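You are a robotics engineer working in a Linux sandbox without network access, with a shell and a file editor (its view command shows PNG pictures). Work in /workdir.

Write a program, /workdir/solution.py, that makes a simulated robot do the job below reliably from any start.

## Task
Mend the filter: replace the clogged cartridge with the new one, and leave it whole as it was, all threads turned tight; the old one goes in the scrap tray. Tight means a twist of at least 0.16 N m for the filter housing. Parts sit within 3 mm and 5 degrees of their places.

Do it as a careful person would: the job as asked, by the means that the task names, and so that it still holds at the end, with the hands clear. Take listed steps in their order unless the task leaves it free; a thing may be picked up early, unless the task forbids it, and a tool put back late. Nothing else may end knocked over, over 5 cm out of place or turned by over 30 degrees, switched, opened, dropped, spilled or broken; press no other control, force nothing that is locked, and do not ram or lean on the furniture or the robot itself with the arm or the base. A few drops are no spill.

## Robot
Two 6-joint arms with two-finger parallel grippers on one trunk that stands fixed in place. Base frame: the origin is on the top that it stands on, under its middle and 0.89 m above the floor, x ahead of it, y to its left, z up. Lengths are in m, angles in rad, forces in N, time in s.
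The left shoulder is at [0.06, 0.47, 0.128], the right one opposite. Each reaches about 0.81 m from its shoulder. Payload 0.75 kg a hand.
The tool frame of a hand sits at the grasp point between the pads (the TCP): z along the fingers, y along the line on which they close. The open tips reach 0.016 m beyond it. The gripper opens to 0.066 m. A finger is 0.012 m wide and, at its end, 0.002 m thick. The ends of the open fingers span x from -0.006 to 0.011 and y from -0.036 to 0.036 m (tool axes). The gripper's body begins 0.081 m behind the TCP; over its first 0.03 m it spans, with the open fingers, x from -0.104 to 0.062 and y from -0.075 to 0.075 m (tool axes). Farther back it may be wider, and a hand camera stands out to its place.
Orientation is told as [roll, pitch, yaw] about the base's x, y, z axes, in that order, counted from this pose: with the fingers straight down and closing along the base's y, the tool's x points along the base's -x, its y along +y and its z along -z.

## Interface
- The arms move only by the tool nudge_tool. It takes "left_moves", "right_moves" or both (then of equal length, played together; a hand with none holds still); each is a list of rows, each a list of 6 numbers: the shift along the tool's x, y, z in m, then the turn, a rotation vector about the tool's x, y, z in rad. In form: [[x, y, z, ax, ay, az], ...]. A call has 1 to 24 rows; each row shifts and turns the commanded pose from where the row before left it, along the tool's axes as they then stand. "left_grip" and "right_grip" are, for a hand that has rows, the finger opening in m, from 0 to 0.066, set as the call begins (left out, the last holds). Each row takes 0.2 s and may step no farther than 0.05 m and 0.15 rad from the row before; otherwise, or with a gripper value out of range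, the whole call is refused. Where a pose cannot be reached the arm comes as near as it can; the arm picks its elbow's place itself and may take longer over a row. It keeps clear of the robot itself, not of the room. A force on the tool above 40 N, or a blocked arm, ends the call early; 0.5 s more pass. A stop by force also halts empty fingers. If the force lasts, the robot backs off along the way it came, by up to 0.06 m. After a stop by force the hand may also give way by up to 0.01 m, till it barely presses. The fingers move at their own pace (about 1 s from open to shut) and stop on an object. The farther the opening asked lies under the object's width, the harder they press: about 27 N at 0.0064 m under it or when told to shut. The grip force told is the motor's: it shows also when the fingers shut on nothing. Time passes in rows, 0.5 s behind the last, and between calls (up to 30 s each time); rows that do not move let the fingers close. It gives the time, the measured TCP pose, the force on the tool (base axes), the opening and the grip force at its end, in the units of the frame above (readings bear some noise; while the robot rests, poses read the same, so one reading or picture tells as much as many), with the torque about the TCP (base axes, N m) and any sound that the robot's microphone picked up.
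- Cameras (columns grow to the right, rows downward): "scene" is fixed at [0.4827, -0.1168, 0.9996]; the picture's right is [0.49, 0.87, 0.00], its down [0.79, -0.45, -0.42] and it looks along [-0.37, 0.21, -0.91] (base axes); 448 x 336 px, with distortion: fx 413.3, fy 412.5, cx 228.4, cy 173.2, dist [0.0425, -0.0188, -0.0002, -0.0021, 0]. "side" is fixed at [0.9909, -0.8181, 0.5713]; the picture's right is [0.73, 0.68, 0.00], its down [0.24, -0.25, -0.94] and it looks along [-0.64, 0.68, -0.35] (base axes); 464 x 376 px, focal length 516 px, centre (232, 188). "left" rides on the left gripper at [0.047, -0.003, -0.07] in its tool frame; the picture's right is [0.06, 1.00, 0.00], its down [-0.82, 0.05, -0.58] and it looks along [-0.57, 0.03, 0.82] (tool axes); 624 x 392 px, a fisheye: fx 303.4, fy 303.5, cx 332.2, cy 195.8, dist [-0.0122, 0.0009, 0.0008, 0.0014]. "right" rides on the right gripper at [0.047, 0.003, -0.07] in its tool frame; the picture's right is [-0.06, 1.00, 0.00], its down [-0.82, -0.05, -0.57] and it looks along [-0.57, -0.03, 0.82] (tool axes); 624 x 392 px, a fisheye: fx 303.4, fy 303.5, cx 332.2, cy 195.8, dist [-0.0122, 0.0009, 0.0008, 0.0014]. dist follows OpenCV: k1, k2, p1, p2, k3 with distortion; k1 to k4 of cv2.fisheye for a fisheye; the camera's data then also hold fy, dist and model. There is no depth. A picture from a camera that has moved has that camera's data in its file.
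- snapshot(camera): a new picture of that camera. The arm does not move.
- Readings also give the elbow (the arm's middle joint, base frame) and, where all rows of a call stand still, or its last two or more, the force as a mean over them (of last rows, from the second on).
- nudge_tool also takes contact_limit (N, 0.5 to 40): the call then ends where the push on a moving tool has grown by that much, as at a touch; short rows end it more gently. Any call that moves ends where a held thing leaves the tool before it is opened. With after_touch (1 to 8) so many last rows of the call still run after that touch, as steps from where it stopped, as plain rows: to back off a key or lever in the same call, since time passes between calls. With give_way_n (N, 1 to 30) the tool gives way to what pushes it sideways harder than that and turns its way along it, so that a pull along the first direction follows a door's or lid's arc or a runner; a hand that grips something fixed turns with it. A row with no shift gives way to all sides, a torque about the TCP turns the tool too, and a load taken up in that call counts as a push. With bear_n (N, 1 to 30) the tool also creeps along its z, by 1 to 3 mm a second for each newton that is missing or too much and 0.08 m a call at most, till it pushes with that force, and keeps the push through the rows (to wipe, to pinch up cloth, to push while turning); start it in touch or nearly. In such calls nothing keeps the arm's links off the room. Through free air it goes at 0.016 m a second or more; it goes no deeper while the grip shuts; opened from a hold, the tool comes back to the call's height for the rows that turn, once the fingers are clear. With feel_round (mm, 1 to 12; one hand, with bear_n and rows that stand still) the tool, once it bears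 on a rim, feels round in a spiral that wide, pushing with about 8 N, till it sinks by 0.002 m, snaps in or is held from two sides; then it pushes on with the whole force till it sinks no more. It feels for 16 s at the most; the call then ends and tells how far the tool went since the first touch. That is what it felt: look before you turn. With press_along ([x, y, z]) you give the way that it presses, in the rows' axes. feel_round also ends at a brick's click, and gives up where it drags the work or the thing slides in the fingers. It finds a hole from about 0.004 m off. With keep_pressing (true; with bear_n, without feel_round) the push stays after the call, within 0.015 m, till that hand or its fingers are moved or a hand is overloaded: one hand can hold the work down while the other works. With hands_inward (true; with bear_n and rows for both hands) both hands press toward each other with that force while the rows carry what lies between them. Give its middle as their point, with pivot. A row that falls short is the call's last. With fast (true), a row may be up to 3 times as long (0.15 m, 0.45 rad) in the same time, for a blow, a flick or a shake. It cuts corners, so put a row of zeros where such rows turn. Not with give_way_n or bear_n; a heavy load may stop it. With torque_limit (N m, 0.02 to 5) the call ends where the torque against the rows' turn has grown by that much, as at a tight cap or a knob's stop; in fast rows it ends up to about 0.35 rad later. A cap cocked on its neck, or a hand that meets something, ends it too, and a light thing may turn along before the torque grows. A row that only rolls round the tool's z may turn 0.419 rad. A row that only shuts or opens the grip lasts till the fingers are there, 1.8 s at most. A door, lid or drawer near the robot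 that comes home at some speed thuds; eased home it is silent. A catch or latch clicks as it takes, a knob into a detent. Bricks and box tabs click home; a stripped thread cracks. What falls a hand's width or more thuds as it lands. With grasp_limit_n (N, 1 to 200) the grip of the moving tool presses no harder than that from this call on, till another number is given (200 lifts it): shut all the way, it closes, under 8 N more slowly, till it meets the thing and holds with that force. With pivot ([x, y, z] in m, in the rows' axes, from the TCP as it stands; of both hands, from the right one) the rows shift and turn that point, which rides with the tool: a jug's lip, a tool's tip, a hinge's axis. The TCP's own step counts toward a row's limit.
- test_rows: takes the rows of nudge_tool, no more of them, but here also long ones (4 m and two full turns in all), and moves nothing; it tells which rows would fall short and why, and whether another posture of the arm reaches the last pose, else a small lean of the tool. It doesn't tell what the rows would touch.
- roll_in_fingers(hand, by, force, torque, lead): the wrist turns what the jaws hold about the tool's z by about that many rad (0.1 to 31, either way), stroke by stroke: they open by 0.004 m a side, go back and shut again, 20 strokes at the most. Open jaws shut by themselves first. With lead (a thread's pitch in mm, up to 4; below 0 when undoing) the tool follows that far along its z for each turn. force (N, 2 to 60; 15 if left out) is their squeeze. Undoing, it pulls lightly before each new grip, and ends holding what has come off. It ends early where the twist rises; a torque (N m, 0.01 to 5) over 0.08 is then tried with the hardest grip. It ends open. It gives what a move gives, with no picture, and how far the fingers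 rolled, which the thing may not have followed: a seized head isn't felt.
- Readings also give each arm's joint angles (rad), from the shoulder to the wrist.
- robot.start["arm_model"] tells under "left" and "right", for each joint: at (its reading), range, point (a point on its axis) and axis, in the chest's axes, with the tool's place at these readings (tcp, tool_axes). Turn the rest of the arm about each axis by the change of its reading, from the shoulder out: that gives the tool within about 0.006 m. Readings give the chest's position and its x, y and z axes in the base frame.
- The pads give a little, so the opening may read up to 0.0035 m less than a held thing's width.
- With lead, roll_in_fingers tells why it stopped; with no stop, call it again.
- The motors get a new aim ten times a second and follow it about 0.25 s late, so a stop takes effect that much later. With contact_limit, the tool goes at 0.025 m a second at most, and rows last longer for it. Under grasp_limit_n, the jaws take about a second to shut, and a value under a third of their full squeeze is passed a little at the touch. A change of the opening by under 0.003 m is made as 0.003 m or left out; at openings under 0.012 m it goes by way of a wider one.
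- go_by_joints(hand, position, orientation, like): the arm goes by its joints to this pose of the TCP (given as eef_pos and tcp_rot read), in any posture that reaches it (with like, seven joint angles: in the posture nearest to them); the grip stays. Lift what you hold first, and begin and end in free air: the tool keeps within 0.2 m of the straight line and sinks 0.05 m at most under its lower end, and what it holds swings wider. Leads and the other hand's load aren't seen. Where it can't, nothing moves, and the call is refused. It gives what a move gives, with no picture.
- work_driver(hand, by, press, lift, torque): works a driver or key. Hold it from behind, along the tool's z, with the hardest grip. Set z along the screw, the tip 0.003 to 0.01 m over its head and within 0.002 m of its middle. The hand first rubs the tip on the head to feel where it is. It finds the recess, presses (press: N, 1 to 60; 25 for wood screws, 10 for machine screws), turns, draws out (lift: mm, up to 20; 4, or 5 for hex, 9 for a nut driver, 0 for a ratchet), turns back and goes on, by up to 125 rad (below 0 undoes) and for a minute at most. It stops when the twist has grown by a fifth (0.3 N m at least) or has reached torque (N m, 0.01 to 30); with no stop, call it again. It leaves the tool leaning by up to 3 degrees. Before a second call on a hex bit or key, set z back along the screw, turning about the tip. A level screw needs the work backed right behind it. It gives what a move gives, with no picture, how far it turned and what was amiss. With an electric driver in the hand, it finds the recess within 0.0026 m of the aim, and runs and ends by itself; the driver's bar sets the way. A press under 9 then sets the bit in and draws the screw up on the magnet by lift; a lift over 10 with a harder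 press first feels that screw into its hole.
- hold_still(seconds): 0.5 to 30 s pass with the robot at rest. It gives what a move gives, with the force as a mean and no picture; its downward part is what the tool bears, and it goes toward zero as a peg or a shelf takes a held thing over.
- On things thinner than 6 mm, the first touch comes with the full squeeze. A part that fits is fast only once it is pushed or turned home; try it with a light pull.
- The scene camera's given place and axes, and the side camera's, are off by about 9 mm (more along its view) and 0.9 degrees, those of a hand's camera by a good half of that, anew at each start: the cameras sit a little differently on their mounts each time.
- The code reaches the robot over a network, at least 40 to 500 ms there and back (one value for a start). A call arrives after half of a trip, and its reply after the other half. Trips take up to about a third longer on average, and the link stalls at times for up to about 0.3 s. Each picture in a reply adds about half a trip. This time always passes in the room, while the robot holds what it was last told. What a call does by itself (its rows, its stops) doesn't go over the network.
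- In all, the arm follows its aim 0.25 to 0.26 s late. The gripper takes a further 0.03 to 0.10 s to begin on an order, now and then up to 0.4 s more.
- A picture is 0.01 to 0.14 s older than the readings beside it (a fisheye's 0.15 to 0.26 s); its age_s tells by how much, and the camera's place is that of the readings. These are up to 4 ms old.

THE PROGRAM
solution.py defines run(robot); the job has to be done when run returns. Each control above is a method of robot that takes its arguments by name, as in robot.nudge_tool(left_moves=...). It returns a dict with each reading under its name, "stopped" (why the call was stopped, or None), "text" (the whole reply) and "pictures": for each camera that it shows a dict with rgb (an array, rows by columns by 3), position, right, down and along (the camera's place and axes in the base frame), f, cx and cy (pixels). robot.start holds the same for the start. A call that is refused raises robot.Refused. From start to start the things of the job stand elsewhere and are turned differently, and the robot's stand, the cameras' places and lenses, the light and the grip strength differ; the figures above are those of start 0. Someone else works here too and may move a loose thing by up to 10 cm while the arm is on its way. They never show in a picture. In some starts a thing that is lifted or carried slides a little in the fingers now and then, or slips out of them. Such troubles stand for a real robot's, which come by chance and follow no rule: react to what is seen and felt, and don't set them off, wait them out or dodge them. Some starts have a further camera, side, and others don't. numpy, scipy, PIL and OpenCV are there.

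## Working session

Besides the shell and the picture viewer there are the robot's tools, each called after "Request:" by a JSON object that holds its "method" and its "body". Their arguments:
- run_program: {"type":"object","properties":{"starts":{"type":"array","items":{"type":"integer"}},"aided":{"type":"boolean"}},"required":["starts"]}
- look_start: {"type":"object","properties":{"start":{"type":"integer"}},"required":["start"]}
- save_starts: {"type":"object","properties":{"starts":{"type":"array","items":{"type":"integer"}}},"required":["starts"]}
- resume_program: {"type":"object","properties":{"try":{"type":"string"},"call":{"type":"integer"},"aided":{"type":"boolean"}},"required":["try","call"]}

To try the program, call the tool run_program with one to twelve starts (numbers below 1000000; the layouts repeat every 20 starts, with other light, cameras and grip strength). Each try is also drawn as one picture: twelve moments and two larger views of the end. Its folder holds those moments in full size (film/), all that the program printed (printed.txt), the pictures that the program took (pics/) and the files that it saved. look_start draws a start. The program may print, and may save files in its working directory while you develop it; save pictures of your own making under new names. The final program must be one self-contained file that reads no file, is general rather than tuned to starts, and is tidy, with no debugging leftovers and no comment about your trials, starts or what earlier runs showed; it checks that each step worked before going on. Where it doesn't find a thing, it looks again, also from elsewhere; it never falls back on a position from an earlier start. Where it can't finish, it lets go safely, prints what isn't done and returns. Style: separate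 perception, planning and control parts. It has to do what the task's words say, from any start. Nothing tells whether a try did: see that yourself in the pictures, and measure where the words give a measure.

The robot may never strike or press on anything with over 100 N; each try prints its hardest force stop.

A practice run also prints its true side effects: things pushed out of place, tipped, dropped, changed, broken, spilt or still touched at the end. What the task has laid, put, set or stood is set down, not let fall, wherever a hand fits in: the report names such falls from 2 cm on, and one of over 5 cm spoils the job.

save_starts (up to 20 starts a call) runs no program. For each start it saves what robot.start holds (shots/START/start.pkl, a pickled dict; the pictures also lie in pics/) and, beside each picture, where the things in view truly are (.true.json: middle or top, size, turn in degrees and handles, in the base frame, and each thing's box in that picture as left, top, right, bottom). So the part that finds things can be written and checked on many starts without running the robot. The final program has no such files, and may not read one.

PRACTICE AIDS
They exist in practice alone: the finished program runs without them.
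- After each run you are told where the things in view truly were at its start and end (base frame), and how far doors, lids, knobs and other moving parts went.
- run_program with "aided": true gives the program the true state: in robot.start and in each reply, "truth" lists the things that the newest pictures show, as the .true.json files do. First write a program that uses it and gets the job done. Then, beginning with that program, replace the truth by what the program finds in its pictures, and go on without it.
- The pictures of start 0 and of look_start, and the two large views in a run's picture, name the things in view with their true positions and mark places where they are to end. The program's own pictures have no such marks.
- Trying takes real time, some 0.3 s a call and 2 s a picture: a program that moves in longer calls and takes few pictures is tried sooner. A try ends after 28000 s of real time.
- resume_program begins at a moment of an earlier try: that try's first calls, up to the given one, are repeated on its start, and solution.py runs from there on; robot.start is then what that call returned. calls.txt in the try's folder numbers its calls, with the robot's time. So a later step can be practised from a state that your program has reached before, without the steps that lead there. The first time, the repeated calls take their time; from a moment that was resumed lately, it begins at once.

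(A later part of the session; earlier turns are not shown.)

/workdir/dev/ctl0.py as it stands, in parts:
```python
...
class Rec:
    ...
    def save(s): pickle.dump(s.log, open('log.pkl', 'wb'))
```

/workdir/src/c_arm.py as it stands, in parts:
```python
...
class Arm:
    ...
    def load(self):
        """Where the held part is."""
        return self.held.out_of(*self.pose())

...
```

Request:
{"method": "run_program", "body": {"starts": [100,101,102,103,104,105,106,107,108,109,110,111]}}

```text
start 100: the program ran to its end; ended at 666 s after 353 calls; force stops 0; side effects: none; picture: runs/030_start100/film.png
truly, at the start (base frame, m): water filter base middle [0.204, 0.009, 0.098], turned 99.0 degrees; new cartridge middle [0.124, 0.279, 0.057], turned 98.0 degrees; filter housing middle [0.212, -0.037, 0.093], turned 99.0 degrees; scrap top [0.075, -0.234, 0.004], turned 81.0 degrees; scrap tray middle [0.075, -0.234, 0.015], turned 81.0 degrees; blue saucer tray middle [0.086, 0.273, 0.006], turned 98.0 degrees
truly, at the end (base frame, m): water filter base middle [0.204, 0.009, 0.098], turned 100.0 degrees; new cartridge middle [0.212, -0.036, 0.078], turned 25.0 degrees; filter housing middle [0.212, -0.037, 0.093], turned -17.0 degrees; clogged cartridge middle [0.066, -0.23, 0.057], turned 118.0 degrees; scrap top [0.075, -0.234, 0.004], turned 81.0 degrees; blue saucer tray middle [0.086, 0.273, 0.006], turned 98.0 degrees; scrap tray middle [0.075, -0.234, 0.015], turned 81.0 degrees
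The filter has its new cartridge and is tight; the old one is in the scrap tray.

start 101: the program ran to its end; ended at 639 s after 361 calls; force stops 0; side effects: none; picture: runs/030_start101/film.png
truly, at the start (base frame, m): water filter base middle [0.148, -0.011, 0.098], turned -77.0 degrees; new cartridge middle [0.042, -0.251, 0.057], turned -97.0 degrees; filter housing middle [0.138, 0.034, 0.093], turned -77.0 degrees; scrap top [0.121, 0.268, 0.004], turned -68.0 degrees; water filter leaflet middle [0.368, -0.096, 0.133], turned -93.0 degrees; scrap tray middle [0.121, 0.268, 0.015], turned -68.0 degrees; blue saucer tray middle [0.079, -0.255, 0.006], turned -97.0 degrees
truly, at the end (base frame, m): water filter base middle [0.148, -0.011, 0.098], turned -77.0 degrees; new cartridge middle [0.138, 0.034, 0.078], turned -19.0 degrees; filter housing middle [0.138, 0.034, 0.093], turned 44.0 degrees; clogged cartridge middle [0.11, 0.272, 0.057], turned -73.0 degrees; scrap top [0.121, 0.268, 0.004], turned -68.0 degrees; scrap tray middle [0.121, 0.268, 0.015], turned -68.0 degrees; water filter leaflet middle [0.368, -0.096, 0.133], turned -93.0 degrees; blue saucer tray middle [0.079, -0.255, 0.006], turned -97.0 degrees
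The filter has its new cartridge and is tight; the old one is in the scrap tray.

start 102: the program ran to its end; ended at 616 s after 329 calls; force stops 0; side effects: none; picture: runs/030_start102/film.png
truly, at the start (base frame, m): water filter base middle [0.187, -0.016, 0.098], turned -121.0 degrees; new cartridge middle [0.154, -0.269, 0.057], turned -86.0 degrees; filter housing middle [0.211, 0.023, 0.093], turned -121.0 degrees; scrap top [0.196, 0.263, 0.004], turned -63.0 degrees; water filter leaflet middle [0.471, -0.076, 0.133], turned -79.0 degrees; scrap tray middle [0.196, 0.263, 0.015], turned -63.0 degrees; blue saucer tray middle [0.191, -0.266, 0.006], turned -86.0 degrees
truly, at the end (base frame, m): water filter base middle [0.187, -0.016, 0.098], turned -121.0 degrees; new cartridge middle [0.211, 0.024, 0.078], turned -9.0 degrees; filter housing middle [0.211, 0.024, 0.093], turned 17.0 degrees; clogged cartridge middle [0.182, 0.277, 0.057], turned -107.0 degrees; scrap top [0.196, 0.263, 0.004], turned -63.0 degrees; scrap tray middle [0.196, 0.263, 0.015], turned -63.0 degrees; blue saucer tray middle [0.191, -0.266, 0.006], turned -86.0 degrees
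The filter has its new cartridge and is tight; the old one is in the scrap tray.

start 103: the program ran to its end; ended at 665 s after 357 calls; force stops 0; side effects: none; picture: runs/030_start103/film.png
truly, at the start (base frame, m): water filter base middle [0.266, -0.043, 0.098], turned -78.0 degrees; new cartridge middle [0.08, -0.284, 0.057], turned -119.0 degrees; filter housing middle [0.257, 0.002, 0.093], turned -78.0 degrees; scrap top [0.081, 0.223, 0.004], turned -70.0 degrees; water filter leaflet middle [0.494, -0.124, 0.133], turned -94.0 degrees; blue saucer tray middle [0.113, -0.303, 0.006], turned -119.0 degrees; scrap tray middle [0.081, 0.223, 0.015], turned -70.0 degrees
truly, at the end (base frame, m): water filter base middle [0.267, -0.043, 0.098], turned -78.0 degrees; new cartridge middle [0.257, 0.002, 0.078], turned -54.0 degrees; filter housing middle [0.257, 0.002, 0.093], turned 54.0 degrees; clogged cartridge middle [0.076, 0.214, 0.057], turned -97.0 degrees; scrap top [0.081, 0.223, 0.004], turned -70.0 degrees; blue saucer tray middle [0.113, -0.303, 0.006], turned -119.0 degrees; scrap tray middle [0.081, 0.223, 0.015], turned -70.0 degrees; water filter leaflet middle [0.494, -0.124, 0.133], turned -94.0 degrees
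The filter has its new cartridge and is tight; the old one is in the scrap tray.

start 104: the program ran to its end; ended at 608 s after 365 calls; force stops 0; side effects: none; picture: runs/030_start104/film.png
truly, at the start (base frame, m): water filter base middle [0.171, -0.019, 0.098], turned -74.0 degrees; new cartridge middle [0.043, -0.297, 0.057], turned -80.0 degrees; filter housing middle [0.158, 0.026, 0.093], turned -74.0 degrees; scrap top [0.044, 0.25, 0.004], turned -71.0 degrees; water filter leaflet middle [0.452, -0.06, 0.133], turned -72.0 degrees; blue saucer tray middle [0.08, -0.291, 0.006], turned -80.0 degrees; scrap tray middle [0.044, 0.25, 0.015], turned -71.0 degrees
truly, at the end (base frame, m): water filter base middle [0.171, -0.018, 0.098], turned -74.0 degrees; new cartridge middle [0.158, 0.026, 0.078], turned 1.0 degrees; filter housing middle [0.158, 0.026, 0.093], turned 56.0 degrees; clogged cartridge middle [0.045, 0.256, 0.057], turned -90.0 degrees; scrap top [0.044, 0.25, 0.004], turned -71.0 degrees; blue saucer tray middle [0.08, -0.291, 0.006], turned -80.0 degrees; scrap tray middle [0.044, 0.25, 0.015], turned -71.0 degrees
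The filter has its new cartridge and is tight; the old one is in the scrap tray.

start 105: the program ran to its end; ended at 584 s after 368 calls; force stops 0; side effects: none; picture: runs/030_start105/film.png
truly, at the start (base frame, m): water filter base middle [0.178, -0.013, 0.098], turned -123.0 degrees; new cartridge middle [0.034, -0.246, 0.057], turned -85.0 degrees; filter housing middle [0.203, 0.026, 0.093], turned -123.0 degrees; scrap top [0.128, 0.257, 0.004], turned -61.0 degrees; water filter leaflet middle [0.463, -0.021, 0.133], turned -91.0 degrees; scrap tray middle [0.128, 0.257, 0.015], turned -61.0 degrees; blue saucer tray middle [0.072, -0.243, 0.006], turned -85.0 degrees
truly, at the end (base frame, m): water filter base middle [0.178, -0.013, 0.098], turned -123.0 degrees; new cartridge middle [0.204, 0.026, 0.078], turned -9.0 degrees; filter housing middle [0.203, 0.026, 0.093], turned 5.0 degrees; clogged cartridge middle [0.136, 0.247, 0.057], turned -122.0 degrees; scrap top [0.128, 0.257, 0.004], turned -61.0 degrees; scrap tray middle [0.128, 0.257, 0.015], turned -61.0 degrees; blue saucer tray middle [0.072, -0.243, 0.006], turned -85.0 degrees
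The filter has its new cartridge and is tight; the old one is in the scrap tray.

start 106: the program ran to its end; ended at 852 s after 444 calls; force stops 0; side effects: none; picture: runs/030_start106/film.png
truly, at the start (base frame, m): water filter base middle [0.175, -0.009, 0.098], turned -107.0 degrees; new cartridge middle [0.06, -0.271, 0.057], turned -111.0 degrees; filter housing middle [0.188, 0.035, 0.093], turned -107.0 degrees; scrap top [0.151, 0.252, 0.004], turned -60.0 degrees; water filter leaflet middle [0.424, -0.112, 0.133], turned -97.0 degrees; scrap tray middle [0.151, 0.252, 0.015], turned -60.0 degrees; blue saucer tray middle [0.095, -0.284, 0.006], turned -111.0 degrees
truly, at the end (base frame, m): water filter base middle [0.175, -0.008, 0.098], turned -106.0 degrees; filter housing middle [0.188, 0.036, 0.093], turned 24.0 degrees; clogged cartridge middle [0.156, 0.244, 0.057], turned -100.0 degrees; scrap top [0.151, 0.252, 0.004], turned -60.0 degrees; scrap tray middle [0.151, 0.252, 0.015], turned -60.0 degrees; blue saucer tray middle [0.095, -0.284, 0.006], turned -111.0 degrees; water filter leaflet middle [0.424, -0.112, 0.133], turned -97.0 degrees
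The filter has its new cartridge and is tight; the old one is in the scrap tray.

start 107: the program ran to its end; ended at 611 s after 379 calls; force stops 0; side effects: none; picture: runs/030_start107/film.png
truly, at the start (base frame, m): water filter base middle [0.185, 0.029, 0.098], turned 99.0 degrees; new cartridge middle [0.176, 0.265, 0.057], turned 75.0 degrees; filter housing middle [0.192, -0.016, 0.093], turned 99.0 degrees; scrap top [0.074, -0.234, 0.004], turned 93.0 degrees; blue saucer tray middle [0.14, 0.274, 0.006], turned 75.0 degrees; scrap tray middle [0.074, -0.234, 0.015], turned 93.0 degrees
truly, at the end (base frame, m): water filter base middle [0.185, 0.029, 0.098], turned 99.0 degrees; new cartridge middle [0.193, -0.017, 0.078], turned 3.0 degrees; filter housing middle [0.193, -0.016, 0.093], turned -15.0 degrees; clogged cartridge middle [0.075, -0.233, 0.057], turned 112.0 degrees; scrap top [0.074, -0.233, 0.004], turned 93.0 degrees; blue saucer tray middle [0.14, 0.274, 0.006], turned 75.0 degrees; scrap tray middle [0.074, -0.233, 0.015], turned 93.0 degrees
The filter has its new cartridge and is tight; the old one is in the scrap tray.

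start 108: the program ran to its end; ended at 600 s after 356 calls; force stops 0; side effects: none; picture: runs/030_start108/film.png
truly, at the start (base frame, m): water filter base middle [0.262, -0.024, 0.098], turned -82.0 degrees; new cartridge middle [0.155, -0.275, 0.057], turned -120.0 degrees; filter housing middle [0.255, 0.022, 0.093], turned -82.0 degrees; scrap top [0.171, 0.239, 0.004], turned -92.0 degrees; water filter leaflet middle [0.492, -0.077, 0.133], turned -88.0 degrees; blue saucer tray middle [0.188, -0.294, 0.006], turned -120.0 degrees; scrap tray middle [0.171, 0.239, 0.015], turned -92.0 degrees
truly, at the end (base frame, m): water filter base middle [0.262, -0.024, 0.098], turned -82.0 degrees; new cartridge middle [0.255, 0.023, 0.078], turned -52.0 degrees; filter housing middle [0.255, 0.022, 0.093], turned 51.0 degrees; clogged cartridge middle [0.163, 0.226, 0.057], turned -82.0 degrees; scrap top [0.171, 0.239, 0.004], turned -92.0 degrees; blue saucer tray middle [0.188, -0.294, 0.006], turned -120.0 degrees; scrap tray middle [0.171, 0.239, 0.015], turned -92.0 degrees
The filter has its new cartridge and is tight; the old one is in the scrap tray.

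start 109: the program ran to its end; ended at 934 s after 499 calls; force stops 0; side effects: none; picture: runs/030_start109/film.png
truly, at the start (base frame, m): water filter base middle [0.142, 0.04, 0.098], turned 95.0 degrees; new cartridge middle [0.109, 0.282, 0.057], turned 78.0 degrees; filter housing middle [0.146, -0.006, 0.093], turned 95.0 degrees; scrap top [0.147, -0.257, 0.004], turned 77.0 degrees; scrap tray middle [0.147, -0.257, 0.015], turned 77.0 degrees; blue saucer tray middle [0.072, 0.289, 0.006], turned 78.0 degrees
truly, at the end (base frame, m): water filter base middle [0.142, 0.04, 0.098], turned 95.0 degrees; new cartridge middle [0.146, -0.006, 0.078], turned -160.0 degrees; filter housing middle [0.146, -0.006, 0.093], turned -19.0 degrees; clogged cartridge middle [0.153, -0.247, 0.057], turned 84.0 degrees; scrap top [0.147, -0.257, 0.004], turned 77.0 degrees; scrap tray middle [0.147, -0.257, 0.015], turned 77.0 degrees; blue saucer tray middle [0.072, 0.289, 0.006], turned 78.0 degrees
The filter has its new cartridge and is tight; the old one is in the scrap tray.

start 110: the program ran to its end; ended at 535 s after 318 calls; force stops 0; side effects: wf new on the floor; picture: runs/030_start110/film.png
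truly, at the start (base frame, m): water filter base middle [0.184, 0.032, 0.098], turned 106.0 degrees; new cartridge middle [0.161, 0.271, 0.057], turned 97.0 degrees; filter housing middle [0.197, -0.012, 0.093], turned 106.0 degrees; scrap top [0.058, -0.241, 0.004], turned 100.0 degrees; blue saucer tray middle [0.123, 0.266, 0.006], turned 97.0 degrees; scrap tray middle [0.058, -0.241, 0.015], turned 100.0 degrees
truly, at the end (base frame, m): water filter base middle [0.184, 0.032, 0.098], turned 106.0 degrees; new cartridge middle [1.485, 0.176, -0.869], turned 107.0 degrees; filter housing middle [0.228, -0.176, 0.068], turned -147.0 degrees; clogged cartridge middle [0.064, -0.252, 0.057], turned 122.0 degrees; scrap top [0.058, -0.241, 0.004], turned 100.0 degrees; blue saucer tray middle [0.123, 0.266, 0.006], turned 97.0 degrees; scrap tray middle [0.058, -0.241, 0.015], turned 100.0 degrees; water filter leaflet middle [-0.184, 0.008, 0.133], turned 82.0 degrees
Stopped: the fingers have missed the new cartridge. Not done: fit the new cartridge; put the housing back; turn the housing tight.

start 111: the program ran to its end; ended at 603 s after 363 calls; force stops 0; side effects: none; picture: runs/030_start111/film.png
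truly, at the start (base frame, m): water filter base middle [0.186, 0.033, 0.098], turned 81.0 degrees; new cartridge middle [0.125, 0.259, 0.057], turned 80.0 degrees; filter housing middle [0.179, -0.012, 0.093], turned 81.0 degrees; scrap top [0.097, -0.231, 0.004], turned 77.0 degrees; scrap tray middle [0.097, -0.231, 0.015], turned 77.0 degrees; blue saucer tray middle [0.088, 0.265, 0.006], turned 80.0 degrees
truly, at the end (base frame, m): water filter base middle [0.186, 0.033, 0.098], turned 81.0 degrees; new cartridge middle [0.18, -0.013, 0.078], turned 3.0 degrees; filter housing middle [0.179, -0.012, 0.093], turned -167.0 degrees; clogged cartridge middle [0.094, -0.239, 0.057], turned 88.0 degrees; scrap top [0.097, -0.231, 0.004], turned 77.0 degrees; blue saucer tray middle [0.088, 0.265, 0.006], turned 80.0 degrees; scrap tray middle [0.097, -0.231, 0.015], turned 77.0 degrees
The filter has its new cartridge and is tight; the old one is in the scrap tray.
```

View /workdir/runs/030_start110/film.png

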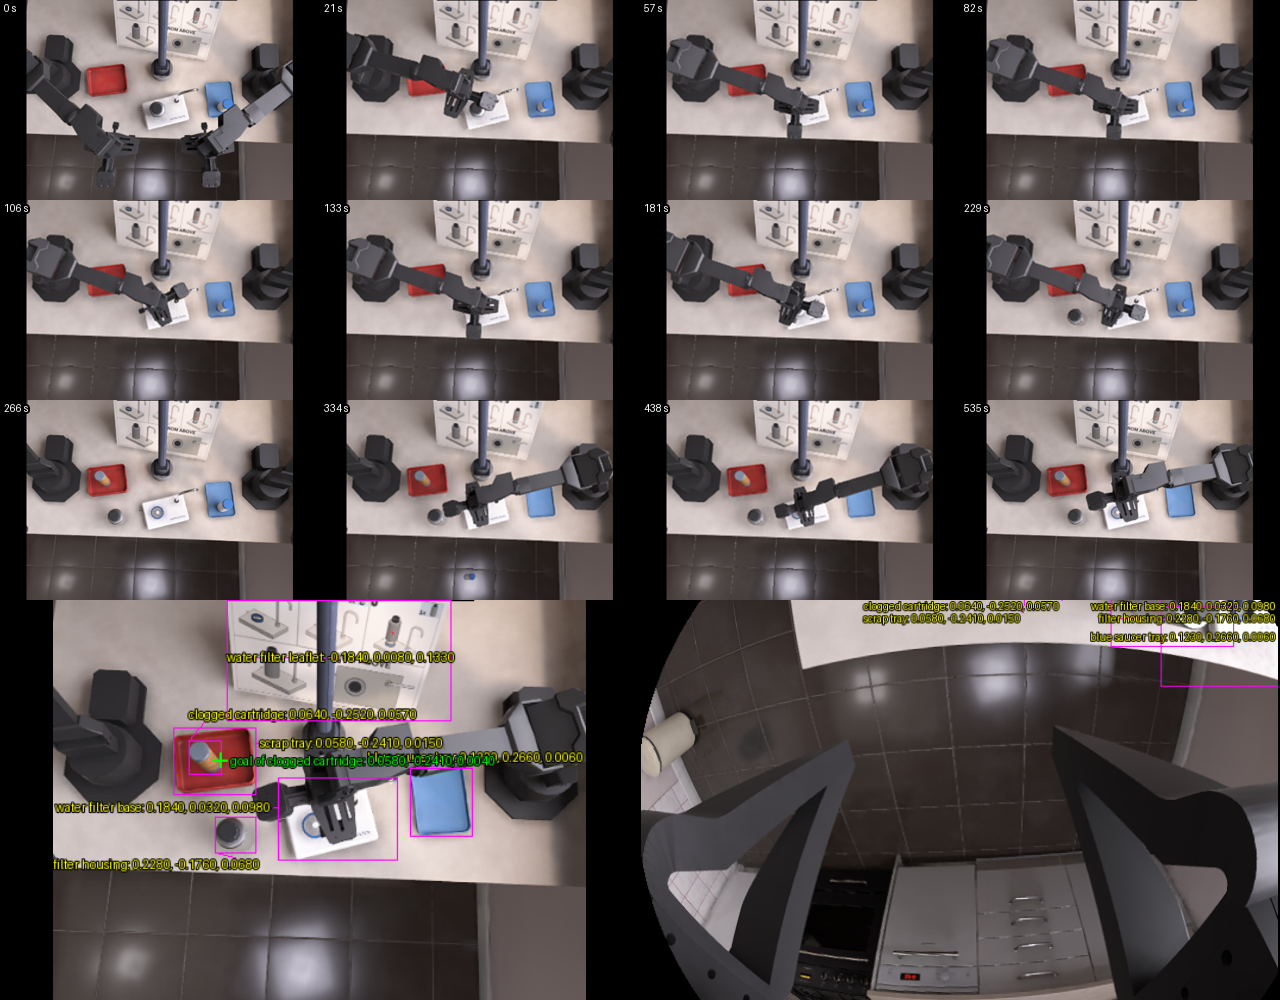

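```bash
cd /workdir; for s in 106 109 110; do echo == $s; cat runs/030_start$s/printed.txt; done; ls runs/030_start110 runs/030_start110/pics | head -150; tail -75 runs/030_start110/calls.txt | cut -c1-220
```

```text
== 106
The filter has its new cartridge and is tight; the old one is in the scrap tray.
== 109
The filter has its new cartridge and is tight; the old one is in the scrap tray.
== 110
Stopped: the fingers have missed the new cartridge. Not done: fit the new cartridge; put the housing back; turn the housing tight.
runs/030_start110:
calls.txt
film
film.png
pics
printed.txt
solution.py

runs/030_start110/pics:
000_left.json
000_left.png
000_right.json
000_right.png
000_scene.json
000_scene.png
000_side.json
000_side.png
004_scene.json
004_scene.png
008_right.json
008_right.png
011_right.json
011_right.png
013_right.json
013_right.png
016_right.json
016_right.png
018_right.json
018_right.png
021_right.json
021_right.png
023_right.json
023_right.png
027_right.json
027_right.png
029_right.json
029_right.png
034_right.json
034_right.png
043_right.json
043_right.png
053_right.json
053_right.png
061_right.json
061_right.png
069_right.json
069_right.png
076_right.json
076_right.png
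084_right.json
084_right.png
091_right.json
091_right.png
098_right.json
098_right.png
105_right.json
105_right.png
114_right.json
114_right.png
121_right.json
121_right.png
123_right.json
123_right.png
128_right.json
128_right.png
134_right.json
134_right.png
138_right.json
138_right.png
147_right.json
147_right.png
153_right.json
153_right.png
156_right.json
156_right.png
158_right.json
158_right.png
162_right.json
162_right.png
168_right.json
168_right.png
169_scene.json
169_scene.png
172_right.json
172_right.png
178_right.json
178_right.png
182_scene.json
182_scene.png
185_left.json
185_left.png
189_left.json
189_left.png
191_left.json
191_left.png
193_left.json
193_left.png
198_left.json
198_left.png
201_left.json
201_left.png
203_left.json
203_left.png
208_left.json
208_left.png
214_left.json
214_left.png
224_left.json
224_left.png
230_left.json
230_left.png
232_left.json
232_left.png
238_left.json
238_left.png
247_left.json
247_left.png
249_left.json
249_left.png
254_left.json
254_left.png
259_left.json
259_left.png
269_left.json
269_left.png
271_left.json
271_left.png
273_left.json
273_left.png
275_left.json
275_left.png
277_left.json
277_left.png
287_left.json
287_left.png
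289_left.json
289_left.png
294_left.json
294_left.png
296_left.json
296_left.png
299_left.json
299_left.png
308_left.json
308_left.png
310_left.json
310_left.png
313_left.json
313_left.png
315_left.json
244 419.8 s nudge_tool
245 420.6 s nudge_tool
246 422.1 s nudge_tool
247 423.9 s nudge_tool
248 424.1 s snapshot
249 427.3 s nudge_tool
250 427.4 s snapshot
251 430.6 s nudge_tool
252 432.3 s nudge_tool
253 433.7 s nudge_tool
254 435.2 s nudge_tool
255 435.3 s snapshot
256 437.9 s nudge_tool
257 438.1 s snapshot
258 440.4 s nudge_tool
259 440.6 s snapshot
260 443.0 s nudge_tool
261 444.6 s nudge_tool
262 446.9 s nudge_tool
263 447.7 s nudge_tool
264 450.6 s nudge_tool
265 451.4 s nudge_tool
266 452.9 s nudge_tool
267 454.7 s nudge_tool
268 454.8 s snapshot
269 458.0 s nudge_tool
270 458.1 s snapshot
271 461.3 s nudge_tool
272 461.4 s snapshot
273 464.0 s nudge_tool
274 464.1 s snapshot
275 466.5 s nudge_tool
276 468.1 s nudge_tool
277 470.4 s nudge_tool
278 471.2 s nudge_tool
279 474.1 s nudge_tool
280 474.9 s nudge_tool
281 476.3 s nudge_tool
282 478.2 s nudge_tool
283 478.3 s snapshot
284 481.5 s nudge_tool
285 481.6 s snapshot
286 485.0 s nudge_tool
287 486.4 s nudge_tool
288 488.1 s nudge_tool
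289 488.2 s snapshot
290 490.8 s nudge_tool
291 492.4 s nudge_tool
292 494.1 s nudge_tool
293 494.2 s snapshot
294 496.5 s nudge_tool
295 498.2 s nudge_tool
296 500.4 s nudge_tool
297 501.3 s nudge_tool
298 504.1 s nudge_tool
299 504.9 s nudge_tool
300 506.4 s nudge_tool
301 508.2 s nudge_tool
302 508.4 s snapshot
303 511.5 s nudge_tool
304 511.7 s snapshot
305 515.1 s nudge_tool
306 516.7 s nudge_tool
307 516.9 s snapshot
308 519.5 s nudge_tool
309 521.0 s nudge_tool
310 522.4 s nudge_tool
311 522.5 s snapshot
312 525.1 s nudge_tool
313 526.7 s nudge_tool
314 529.0 s nudge_tool
315 529.8 s nudge_tool
316 532.7 s nudge_tool
317 533.5 s nudge_tool
318 535.0 s nudge_tool
```

```bash
cd /workdir; cat src/d_handle.py
```

```text
# ============================================= planning: handling one part

PLATE_HEIGHT = 0.025
RIM_HEIGHT = 0.037
TRAY_FLOOR = 0.004
SPOUT_HEIGHT = 0.196
TRAVEL_HEIGHT = 0.25
TRUNK_ROOM = 0.125
GENTLE = 16  # newtons, a little over what the joints' friction adds to the force that is read
VIEWPOINTS = ((-0.035, 0), (-0.11, 0), (-0.05, 0.08), (-0.05, -0.08), (0.04, 0))  # ahead and aside
VIEWPOINTS_PAST_LOAD = ((-0.045, 0.09), (-0.045, -0.09), (-0.12, 0.09), (-0.12, -0.09))


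class Part:
    """What is known of a standing part: its pose, whether it surely stands upright with its top at that
    height, and an arm's last sighting of it there."""

    def __init__(self, shape, top):
        self.shape = shape
        self.move_to(top)

    def move_to(self, top, sure=True):
        self.top, self.axis, self.sure, self.sightings = np.array(top), UP, sure, {}


class Lost(Trouble):
    """A part isn't seen standing anywhere near."""

    def __init__(self, part):
        super().__init__(f"the {part.shape.name} can't be found")
        self.part = part


def in_work_area(arm, places):
    """Which places lie on an arm's own side of the trunk, or just before it."""
    ahead, outward = places[..., 0], -arm.inward * places[..., 1]
    return (ahead > 0) & (ahead < 0.34) & (outward > 0.08 - 0.6 * ahead) & (outward < 0.38)


def observe(arm, part, reach, view=None):
    """Look for a part near where it was; tell whether it was found."""
    height, earlier = part.top[2] if part.sure else None, part.sightings.get(arm.side)
    guess = arm.place(earlier, height).top if earlier else part.top
    sighting = arm.sight(view or arm.look(), part.shape, guess, reach, 0.002 if part.sure else 0.015)
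    if sighting:
        if part.sure:
            arm.learn_from(sighting, part.shape, height, earlier)
        pose = arm.place(sighting, height)
        part.top, part.axis, part.sightings = pose.top, UP if part.sure else pose.axis, {arm.side: sighting}
    return bool(sighting)


def way_to_neck(arm, foot):
    """The way from the housing's foot, held near a place by the other arm, to the neck under it, or None."""
    view = arm.look()
    housing = arm.sight(view, FOOT, foot, 0.04)
    if not housing:
        return None
    hide_part(view, FOOT, arm.place(housing))
    neck = arm.sight(view, NECK, arm.place(housing).below(foot[2] - RIM_HEIGHT), 0.012)
    return neck and arm.place(neck, RIM_HEIGHT).top - arm.place(housing, foot[2]).top


def travel(arm, pos, rot):
    """Go to a pose over the tops of all things."""
    start, axes = arm.pose()
    if level_distance(start, pos) > 0.03 and start[2] < TRAVEL_HEIGHT - 0.02:
        arm.go(at_height(start, TRAVEL_HEIGHT), axes)
    arm.go(pos, rot)


def rest(arm):
    travel(arm, np.array([0.3, -0.42 * arm.inward, 0.33]), tool_axes(0))


def show_fingertips(arm, place):
    """Show the hand's camera its fingertips against the counter, from more sides if need be."""
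    for back, yaw in ((0.04, 1.9), (0.04, 1.3), (0.12, 2.1), (0.12, 1.5), (0.04, 0.7), (0.12, 0.9)):
        if arm.seating >= 0.8:
            return
        over = place - back * heading(arm.linkage.bearing(place))
        travel(arm, at_height(over, TRAVEL_HEIGHT), tool_axes(yaw * arm.inward))
        arm.look()


def spot(arm, part, yaw):
    """Find a part from above, past what the hand holds; where it isn't where it was, look all round."""
    around, level = part.top, arm.foot()[2] if arm.held else TRAVEL_HEIGHT
    for ahead, aside in VIEWPOINTS_PAST_LOAD if arm.held else VIEWPOINTS:
        over = at_height(around + ahead * heading(yaw) + aside * heading(yaw - arm.inward * np.pi / 2), level)
        if aside and level_distance(over, np.zeros(3)) < TRUNK_ROOM:
            continue
        if arm.held:
            carry(arm, over)
            view = check_load(arm)
        else:
            travel(arm, over, tool_axes(yaw))
            view = arm.look()
        if observe(arm, part, 0.04, view) or observe(arm, part, 0.14, view):
            return
    raise Lost(part)


def centre(arm, part, rot):
    """Bring the open fingers round the top of a part."""
    if np.linalg.norm(arm.pose()[0] - part.top) > 0.0025 or np.linalg.norm(arm.pose()[1] - rot) > 0.02:
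        arm.settle(part.top, rot, 0.0025, 0.02)
    arm.trim(lambda: arm.pose()[0], part.top, 0.001)


def straddle(arm, part, yaw, lean):
    """Go down on a part, looking on the way; tell whether it is between the fingers."""
    arm.go(part.top - 0.04 * tool_axes(yaw, 0.4)[:, 2], tool_axes(yaw, lean))
    if not observe(arm, part, 0.025):
        return False
    for _ in range(3):
        centre(arm, part, tool_axes(yaw, lean))
        if not observe(arm, part, 0.015):
            return False
        if level_distance(arm.pose()[0], part.top) < 0.0015 and abs(arm.pose()[0][2] - part.top[2]) < 0.003:
            break
    return True


def reach_for(arm, part, lean=0.0, yaw=None):
    """Find a part and get it between the fingers, turned to a yaw or else away from the shoulder."""
    def facing():
        return arm.linkage.bearing(part.top) if yaw is None else yaw
    expected = part.top
    if level_distance(arm.pose()[0], part.top) > 0.03 or not part.sightings:
        spot(arm, part, facing())
    if not straddle(arm, part, facing(), lean):
        part.move_to(expected, part.sure)
        raise Lost(part)


def take(arm, part):
    """Shut the fingers on the part between them."""
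    held = Pose(part.top, part.axis).into(*arm.pose())
    arm.grip(0)
    arm.shape, arm.held = part.shape, Pose(held.top * [1, 0, 1], unit(held.axis * [1, 0, 1]))
    if not 0.034 < arm.gap < 0.045:
        raise Slipped(f"the fingers have missed the {part.shape.name}")


def follows(arm, rise):
    """Raise or lower the held part a little; tell whether it is free to go."""
    pos, rot = arm.pose()
    arm.go(pos + rise * UP, rot, abs(rise) / 2, free=False)
    return (arm.pose()[0][2] - pos[2]) / rise > 0.45


def check_load(arm):
    """See how the held part sits in the fingers, and return the view past it."""
    view = arm.look()
    found = search(view, arm.shape, arm.load(), 0.008, 0.03, 0.004)
    if found.support < 0.6:
        found = best_fit([found, search_in_fingers(view, arm.shape, *arm.pose())])
    if found.support > GOOD_FIT:
        arm.held = found.into(*arm.pose())
    hide_part(view, arm.shape, arm.load())
    return view


def carry(arm, place, within=0.02, pace=0.035):
    """Hold the part upright with its lower end at a place."""
    arm.settle(*arm.carrying(place), within, pace)


def lower(arm, place, pace=0.005):
    """Take the held part's lower end down to a place, or onto what is in the way; tell how far over it it is."""
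    arm.go(*arm.carrying(place), pace, free=False)
    return arm.foot()[2] - place[2]


def release(arm):
    arm.grip(OPEN)
    pos, rot = arm.pose()
    arm.go(pos + 0.04 * UP, rot, 0.02)


def set_down(arm, part, place):
    """Stand the held part on a place, and draw the hand back."""
    carry(arm, at_height(place, arm.foot()[2]))
    carry(arm, place + 0.04 * UP)
    check_load(arm)
    carry(arm, place + 0.012 * UP, 0.004, 0.015)
    if lower(arm, at_height(arm.foot(), place[2] - 0.005)) > 0.013:
        raise Trouble(f"the {part.shape.name} doesn't come to stand")
    part.move_to(at_height(arm.foot(), place[2] + part.shape.length))
    release(arm)
    if not observe(arm, part, 0.02):
        spot(arm, part, arm.linkage.bearing(part.top))


def feel_down(arm, pos, rot):
    """Come down on a pose from over the tops of all things, gently; tell whether the way was free."""
    pos_now, rot_now = arm.pose()
    arm.go(at_height(pos_now, TRAVEL_HEIGHT), rot_now)
    arm.go(at_height(pos, TRAVEL_HEIGHT), rot)
    arm.go(at_height(pos, TRAVEL_HEIGHT - 0.02), rot)
    return not arm.go(pos, rot, 0.01, free=False, contact_limit=GENTLE)


def find_lying(arm, part, lying):
    """The pose of a part that seems to lie at about a pose, or None. Its ends differ most from the side."""
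    for height in (TRAVEL_HEIGHT - 0.025, 1.25 * part.shape.length):
        middle = lying.below(part.shape.length / 2)
        bearing = arm.linkage.bearing(middle)
        yaw = bearing + yaw_from(bearing, lying.axis) % np.pi - np.pi / 2
        feel_down(arm, at_height(middle - 0.15 * height * heading(yaw), height), tool_axes(yaw))
        lying = search_lying(arm.look(), part.shape, grid(middle, 0.04, 0.004))
        if lying.support < GOOD_FIT:
            return None
    return lying


def take_lying(arm, part, lying, lean):
    """Grip a lying part by its top end and lift it; tell whether the hand had room for that at a lean."""
    bearing = arm.linkage.bearing(lying.top)
    rot = tool_axes(bearing + np.clip(yaw_from(bearing, lying.axis), -2.8, 2.8), lean)
    grasp = lying.below(0.008) - 0.004 * rot[:, 2]
    if not feel_down(arm, grasp, rot) and arm.pose()[0][2] > grasp[2] + 0.008:
        return False
    part.top, part.axis = lying.top, lying.axis
    take(arm, part)
    arm.go(at_height(grasp, TRAVEL_HEIGHT), rot, 0.02)
    arm.go(at_height(grasp, TRAVEL_HEIGHT), tool_axes(bearing, max(lean, 0)))
    return True


def stand_up(arm, part, lying, place):
    """Stand a lying part on a place. The fingers have to lean toward the part's foot for that; where there
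    is no room for it, the part is only laid on the place, to be sought again."""
    if not take_lying(arm, part, lying, -0.45):
        lean = next((lean for lean in (0.0, 0.45) if take_lying(arm, part, lying, lean)), None)
        if lean is None:
            raise Trouble(f"the {part.shape.name} lies where the hand can't get at it")
        feel_down(arm, place + [0.4 * part.shape.length, 0, part.shape.radius], tool_axes(0, lean))
        release(arm)
        raise Lost(part)
    arm.go(at_height(place, TRAVEL_HEIGHT), tool_axes(0))
    carry(arm, place + 0.08 * UP)
    set_down(arm, part, place)


def let_go(arm, part):
    """Lower what the hand still holds till it stands, open the fingers and note where the part is to be sought."""
    while arm.gap > 0.03 and arm.foot()[2] > -0.005 and follows(arm, -0.012):
        pass
    stayed = level_distance(arm.pose()[0], part.top) < 0.05
    part.move_to(at_height(arm.pose()[0], part.top[2] if stayed else part.shape.length + 0.015), sure=False)
    release(arm)


def needed_lean(arm, pos):
    """How far the fingers have to lean outward to get to a place."""
    bearing = arm.linkage.bearing(pos)
    joints = arm.linkage.within_reach(pos, tool_axes(bearing), arm.joints)
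    return np.arcsin(arm.linkage.tool(joints)[1][:, 2] @ heading(bearing))
```

```bash
cd /workdir; cat src/e_job.py
```

```text
# ========================================= planning: the steps of the job

THREAD_RISE = 0.009
STROKE = 2.1
SNUG, FIRM = 0.1, 0.22  # twists on the housing, in N m
OVER_CARTRIDGE = PLATE_HEIGHT + NEW.length + 0.02
IN_TRAY = 0.07
ATTEMPTS = 8


class Job:
    """The main arm, on the scrap tray's side, does all but fit the new cartridge; that is the helper's."""

    def __init__(self, robot):
        self.robot = robot
        self.arms = [Arm(robot, side) for side in ("left", "right")]
        self.parts, self.tight, self.scrapped = {}, None, False

    def attempt(self, step):
        """Do a step, afresh after each trouble; return the last trouble, or None once it has worked."""
        last = None
        for _ in range(ATTEMPTS):
            try:
                if isinstance(last, Lost) and last.part.shape in LYING:
                    self.pick_up_fallen(last.part)
                return step()
            except (Trouble, self.robot.Refused) as trouble:
                last = trouble
                self.free_hands()
        return last

    def free_hands(self):
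        for arm in self.arms:
            try:
                if arm.held:
                    let_go(arm, self.parts[arm.shape])
                arm.grip(OPEN)
                pos, rot = arm.pose()
                arm.go(at_height(pos, max(pos[2], TRAVEL_HEIGHT)), rot)
            except (Trouble, self.robot.Refused):
                arm.grip(OPEN)

    def pick_up_fallen(self, part):
        """If a part has fallen over, stand it up again, unless it lies where it belongs."""
        arm = self.helper if part.shape is NEW else self.main
        lying = self.find_fallen(arm, part)
        if not lying:
            return
        if part.shape is HOUSING:
            stand_up(arm, part, lying, self.parking_place())
        elif part.shape is NEW:
            stand_up(arm, part, lying, at_height(self.spares_tray, TRAY_FLOOR))
        elif level_distance(lying.below(OLD.length / 2), self.scrap_tray) > IN_TRAY:
            stand_up(arm, part, lying, at_height(self.scrap_tray, TRAY_FLOOR))
        else:
            self.scrapped = True

    def rest_arms(self):
        for arm in self.arms:
            rest(arm)

    # ---- finding the things

    def overview(self, camera="scene"):
        return View(self.robot.snapshot(camera=camera)["pictures"][camera])

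    def overviews(self):
        """Pictures of the counter, from ever more places."""
        for camera in ("scene", "side"):
            if camera in self.robot.start["pictures"]:
                yield self.overview(camera)
        for arm in self.arms:
            travel(arm, np.array([0.24, -0.26 * arm.inward, 0.33]), tool_axes(2.4 * arm.inward))
            view = arm.look()
            rest(arm)
            yield view

    def survey(self):
        self.rest_arms()
        self.views = []
        for view in self.overviews():
            self.views.append(view)
            self.scrap_tray, self.spares_tray = (find_tray(self.views, *tray) for tray in (SCRAP_TRAY, SPARES_TRAY))
            if self.scrap_tray is not None and self.spares_tray is not None:
                self.main, self.helper = self.arms if self.scrap_tray[1] > self.spares_tray[1] else self.arms[::-1]
                self.parts[NEW] = Part(NEW, at_height(self.spares_tray, TRAY_FLOOR + NEW.length))
                return self.find_housing()
        raise Trouble("the trays can't be found")

    def find_housing(self):
        """Try the places before the trunk that look most like the knob, with the hand's camera."""
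        arm, middle = self.main, np.array([0.25, 0.0, PLATE_HEIGHT + HOUSING.length])
        for top in likely_tops(self.views[0], HOUSING, Pose(middle, UP), 0.15, 3):
            housing = self.parts[HOUSING] = Part(HOUSING, top)
            show_fingertips(arm, top)
            with suppress(Trouble):
                spot(arm, housing, arm.linkage.bearing(top))
                self.neck = Part(NECK, at_height(housing.top, RIM_HEIGHT))
                return
        raise Trouble("the housing can't be found")

    def find_fallen(self, arm, part):
        """The pose of a part that lies somewhere in an arm's work area, or None."""
        self.rest_arms()
        places = COUNTER[::2, ::2]
        for view in self.overviews():
            guess = search_lying(view, part.shape, places[in_work_area(arm, places)])
            lying = guess.support > FAIR_FIT and find_lying(arm, part, guess)
            if lying:
                return lying
            rest(arm)
        return None

    def parking_place(self):
        """Bare counter for the housing, near the filter and in easy reach."""
        away = level_distance(COUNTER, self.neck.top)
        span = level_distance(COUNTER, self.main.linkage.shoulder)
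        usable = ((away > 0.125) & (level_distance(COUNTER, np.zeros(3)) > 0.15) & (span > 0.17) & (span < 0.48)
                  & (COUNTER[..., 0] > 0.05) & in_work_area(self.main, COUNTER))
        score = np.where(usable, np.minimum(room_on_counter(self.views), 0.07) - 0.03 * away, -1)
        if score.max() < 0.03:
            raise Trouble("there is no room to stand the housing")
        return COUNTER.reshape(-1, 3)[np.argmax(score)]

    # ---- working the thread

    def stroke_yaw(self, direction):
        """The yaw at which a stroke begins that tightens (direction 1) or undoes (-1)."""
        return (self.main.inward + direction) * STROKE / 2

    def stroke(self, direction, work):
        """Grip the knob, work it, go back with open fingers and look."""
        arm, housing = self.main, self.parts[HOUSING]
        centre(arm, housing, tool_axes(self.stroke_yaw(direction)))
        take(arm, housing)
        before = arm.pose()[1]
        work()
        arm.grip(0.06)
        arm.roll(-turn_vector(before.T @ arm.pose()[1])[2], 0.4)
        housing.move_to(housing.top, sure=False)
        if not observe(arm, housing, 0.015):
            release(arm)
            reach_for(arm, housing, yaw=self.stroke_yaw(direction))

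    def rise(self):
        """How far the housing's top lies over where it was when tight."""
        return self.parts[HOUSING].top[2] - self.main.place(self.tight).top[2]

    def unscrew(self):
        """Undo the housing till it rises no more."""
        arm, housing = self.main, self.parts[HOUSING]
        reach_for(arm, housing, yaw=self.stroke_yaw(-1))
        self.tight, rises = self.tight or housing.sightings[arm.side], [-np.inf] * 2
        for _ in range(16):
            self.stroke(-1, lambda: arm.roll(-STROKE))
            rises.append(self.rise())
            if rises[-1] > THREAD_RISE - 0.0025 and rises[-1] - rises[-3] < 0.0012:
                self.neck.move_to(at_height(housing.top, RIM_HEIGHT))
                self.parts[OLD] = Part(OLD, at_height(housing.top, PLATE_HEIGHT + OLD.length))
                housing.move_to(at_height(housing.top, PLATE_HEIGHT + HOUSING.length + THREAD_RISE))
                return release(arm)
        raise Trouble("the housing doesn't come loose")

    def screw_on(self):
        """Do the housing up, in short turns once it resists, till it twice takes a firm twist."""
        arm, housing, twists = self.main, self.parts[HOUSING], [0.0]

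        def wind():
            left = STROKE
            while left > 0 and min(twists[-2:]) < FIRM:
                step = 0.07 if max(twists[-3:]) > SNUG else 0.3
                arm.roll(step, 0.16)
                twists.append(arm.twist())
                left -= step
        reach_for(arm, housing, yaw=self.stroke_yaw(1))
        for _ in range(14):
            self.stroke(1, wind)
            if min(twists[-2:]) >= FIRM and self.rise() < 0.003:
                release(arm)
                return rest(arm)
        raise Trouble("the housing doesn't come tight")

    # ---- moving the parts

    def take_housing(self):
        arm, housing = self.main, self.parts[HOUSING]
        reach_for(arm, housing, max(0.2, needed_lean(arm, self.neck.top + (NEW.length + HOUSING.length + 0.01) * UP)))
        take(arm, housing)

    def lift_housing(self):
        for height in (0.07, 0.11, OVER_CARTRIDGE):
            carry(self.main, at_height(self.parts[HOUSING].top, height), pace=0.02)

    def park_housing(self):
        place = self.parking_place()
        self.take_housing()
        if not follows(self.main, 0.02):
            self.free_hands()
            self.unscrew()
            raise Trouble("the thread still holds the housing")
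        self.lift_housing()
        set_down(self.main, self.parts[HOUSING], place)

    def scrap_old(self):
        arm, old = self.main, self.parts[OLD]
        if self.scrapped:
            return rest(arm)
        reach_for(arm, old, max(0.1, needed_lean(arm, old.top + 0.04 * UP)))
        if old.sure and old.top[2] > TRAY_FLOOR + OLD.length + 0.01:
            self.neck.move_to(at_height(old.top, RIM_HEIGHT))
        take(arm, old)
        carry(arm, at_height(old.top, RIM_HEIGHT + 0.02), pace=0.01)
        carry(arm, at_height(old.top, HOUSING.length + 0.02))
        self.hover_over_scrap_tray()
        set_down(arm, old, at_height(self.scrap_tray, TRAY_FLOOR))
        rest(arm)
        tray = find_tray([self.overview()], *SCRAP_TRAY)
        if tray is not None and level_distance(tray, old.top) > IN_TRAY:
            self.scrap_tray, old.sure = tray, False
            raise Trouble("the clogged cartridge isn't in the scrap tray")

    def hover_over_scrap_tray(self):
        """Carry the load over the scrap tray, as it stands now."""
        arm, level = self.main, self.main.foot()[2]
        for aside in (0.0, 0.0, 0.1, 0.0, 0.16, 0.0):
            carry(arm, at_height(self.scrap_tray + [aside, 0, 0], level))
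            tray = find_tray([check_load(arm), self.overview()], *SCRAP_TRAY)
            if tray is not None:
                self.scrap_tray = tray
                if level_distance(tray, arm.foot()) < 0.04:
                    return
        raise Trouble("the scrap tray can't be found")

    def fit_new(self):
        arm, new, neck = self.helper, self.parts[NEW], self.neck
        show_fingertips(arm, new.top)
        reach_for(arm, new, max(0.1, needed_lean(arm, neck.top + (NEW.length + 0.02) * UP)),
                  0.0 if level_distance(new.top, arm.linkage.shoulder) < 0.35 else None)
        take(arm, new)
        arm.go(arm.pose()[0] + (SPOUT_HEIGHT + 0.025 - arm.foot()[2]) * UP, arm.pose()[1])
        spot(arm, neck, arm.linkage.bearing(neck.top))
        carry(arm, at_height(neck.top, SPOUT_HEIGHT + 0.025))
        carry(arm, neck.top + 0.07 * UP)
        observe(arm, neck, 0.02, check_load(arm))
        if not any(self.enter_neck() for _ in range(4)):
            carry(arm, at_height(neck.top, SPOUT_HEIGHT + 0.025))
            set_down(arm, new, new.top - NEW.length * UP)
            raise Trouble("the new cartridge doesn't go into the neck")
        new.move_to(at_height(neck.top, PLATE_HEIGHT + NEW.length), sure=False)
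        release(arm)
        if not observe(arm, new, 0.02):
            spot(arm, new, arm.linkage.bearing(new.top))
        if new.top[2] > PLATE_HEIGHT + NEW.length + 0.006 or level_distance(new.top, neck.top) > 0.01:
            raise Trouble("the new cartridge doesn't sit in the neck")
        new.move_to(at_height(new.top, PLATE_HEIGHT + NEW.length))
        rest(arm)

    def enter_neck(self):
        """Aim the held cartridge at the neck by sight and lower it; tell whether it went in."""
        arm, neck = self.helper, self.neck

        def landing():
            return arm.landing(arm.foot(), RIM_HEIGHT - 0.002)
        carry(arm, neck.top + 0.012 * UP, 0.004, 0.02)
        for _ in range(3):
            observe(arm, neck, 0.015, check_load(arm))
            if level_distance(landing(), neck.top) < 0.0006:
                break
            arm.trim(landing, neck.top, 0.0004)
        arm.dip(arm.foot(), RIM_HEIGHT - 0.008)
        return lower(arm, at_height(neck.top, PLATE_HEIGHT - 0.006), 0.004) < RIM_HEIGHT - PLATE_HEIGHT

    def refit_housing(self):
        arm, housing, neck = self.main, self.parts[HOUSING], self.neck
        rest(self.helper)
        self.take_housing()
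        self.lift_housing()
        self.slip_over_cartridge()
        any(self.aim_at_neck(yaw * self.helper.inward) for yaw in (2.4, 2.7, 2.0))
        arm.dip(arm.foot(), RIM_HEIGHT - 0.01)
        rest(self.helper)
        housing.move_to(at_height(neck.top, arm.load().top[2]), sure=False)
        release(arm)
        reach_for(arm, housing, yaw=self.stroke_yaw(1))
        if self.rise() > THREAD_RISE + 0.0025 or level_distance(housing.top, neck.top) > 0.03:
            raise Trouble("the housing doesn't seat on the neck")

    def slip_over_cartridge(self):
        """Bring the held housing down round the new cartridge, to just over the neck."""
        arm, new, neck = self.main, self.parts[NEW], self.neck
        spot(arm, new, arm.linkage.bearing(new.top))
        neck.move_to(at_height(new.top, RIM_HEIGHT))
        for height in (OVER_CARTRIDGE, OVER_CARTRIDGE - 0.012):
            carry(arm, at_height(neck.top, height), 0.004, 0.02)
            arm.trim(arm.foot, neck.top, 0.0015)
        if lower(arm, at_height(neck.top, new.top[2] - 0.015)) > 0.009:
            carry(arm, at_height(neck.top, OVER_CARTRIDGE))
            set_down(arm, self.parts[HOUSING], self.parking_place())
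            raise Trouble("the housing doesn't go over the cartridge")
        for height in (0.075, RIM_HEIGHT + 0.014):
            carry(arm, at_height(neck.top, height), 0.004, 0.02)
            arm.trim(arm.foot, neck.top, 0.002)
        check_load(arm)

    def aim_at_neck(self, yaw):
        """The housing hides the neck from the hand that holds it, so aim it by what the helper sees of
        the two when it faces along a yaw; tell whether it saw them."""
        arm, helper, neck = self.main, self.helper, self.neck

        def landing():
            return arm.landing(arm.foot(), RIM_HEIGHT)
        travel(helper, at_height(neck.top - 0.22 * heading(yaw), TRAVEL_HEIGHT), tool_axes(yaw))
        for _ in range(3):
            way = way_to_neck(helper, arm.foot())
            if way is None:
                return False
            neck.move_to(arm.foot() + way)
            miss = level_distance(landing(), neck.top)
            arm.trim(landing, neck.top, 0.0008)
            if miss < 0.003:
                break
        return True


def run(robot):
    job = Job(robot)
    steps = [(job.survey, "find the filter and the trays"),
             (job.unscrew, "unscrew the housing"),
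             (job.park_housing, "take the housing off"),
             (job.scrap_old, "put the clogged cartridge in the scrap tray"),
             (job.fit_new, "fit the new cartridge"),
             (job.refit_housing, "put the housing back"),
             (job.screw_on, "turn the housing tight")]
    for done, (step, _) in enumerate(steps):
        trouble = job.attempt(step)
        if trouble:
            print(f"Stopped: {trouble}. Not done: {'; '.join(name for _, name in steps[done:])}.")
            return
    print("The filter has its new cartridge and is tight; the old one is in the scrap tray.")
```

```bash
cd /workdir; sed -n 175,245p runs/030_start110/calls.txt | tr '\n' ';'; python - <<'E'
from PIL import Image, ImageDraw
import glob,json
fs=[f for f in sorted(glob.glob('runs/030_start110/pics/*_left.png')) if 185<=int(f.split('/')[-1][:3])<=254]
print(len(fs))
W,H=416,261
im=Image.new('RGB',(W*4,H*4))
for i,f in enumerate(fs[:16]):
    a=Image.open(f).resize((W,H)); d=ImageDraw.Draw(a); j=json.load(open(f[:-4]+'.json'))
    d.text((3,3),f.split('/')[-1]+str([round(x,3) for x in j['position']]),fill='yellow'); im.paste(a,(i%4*W,i//4*H))
im.save('v/m.png')
E
```

```text
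175 314.5 s snapshot;176 316.3 s nudge_tool;177 317.7 s nudge_tool;178 319.2 s nudge_tool;179 320.6 s nudge_tool;180 320.8 s snapshot;181 322.4 s nudge_tool;182 323.9 s nudge_tool;183 325.3 s nudge_tool;184 326.8 s nudge_tool;185 328.8 s nudge_tool;186 331.1 s nudge_tool;187 332.1 s nudge_tool;188 334.3 s nudge_tool;189 334.5 s snapshot;190 335.6 s nudge_tool;191 337.8 s nudge_tool;192 338.7 s nudge_tool;193 340.1 s nudge_tool;194 342.8 s nudge_tool;195 342.9 s snapshot;196 345.7 s nudge_tool;197 345.9 s snapshot;198 348.1 s nudge_tool;199 349.6 s nudge_tool;200 351.0 s nudge_tool;201 352.5 s nudge_tool;202 352.6 s snapshot;203 354.9 s nudge_tool;204 356.5 s nudge_tool;205 358.8 s nudge_tool;206 359.6 s nudge_tool;207 362.4 s nudge_tool;208 363.3 s nudge_tool;209 364.7 s nudge_tool;210 366.6 s nudge_tool;211 366.7 s snapshot;212 369.8 s nudge_tool;213 369.9 s snapshot;214 373.2 s nudge_tool;215 374.6 s nudge_tool;216 376.3 s nudge_tool;217 376.4 s snapshot;218 378.9 s nudge_tool;219 380.6 s nudge_tool;220 382.2 s nudge_tool;221 383.6 s nudge_tool;222 383.8 s snapshot;223 386.0 s nudge_tool;224 387.7 s nudge_tool;225 389.9 s nudge_tool;226 390.8 s nudge_tool;227 393.6 s nudge_tool;228 394.5 s nudge_tool;229 395.9 s nudge_tool;230 397.8 s nudge_tool;231 397.9 s snapshot;232 401.1 s nudge_tool;233 401.3 s snapshot;234 404.4 s nudge_tool;235 404.6 s snapshot;236 407.2 s nudge_tool;237 407.3 s snapshot;238 409.7 s nudge_tool;239 409.9 s snapshot;240 412.2 s nudge_tool;241 413.9 s nudge_tool;242 416.1 s nudge_tool;243 417.0 s nudge_tool;244 419.8 s nudge_tool;245 420.6 s nudge_tool;16
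```

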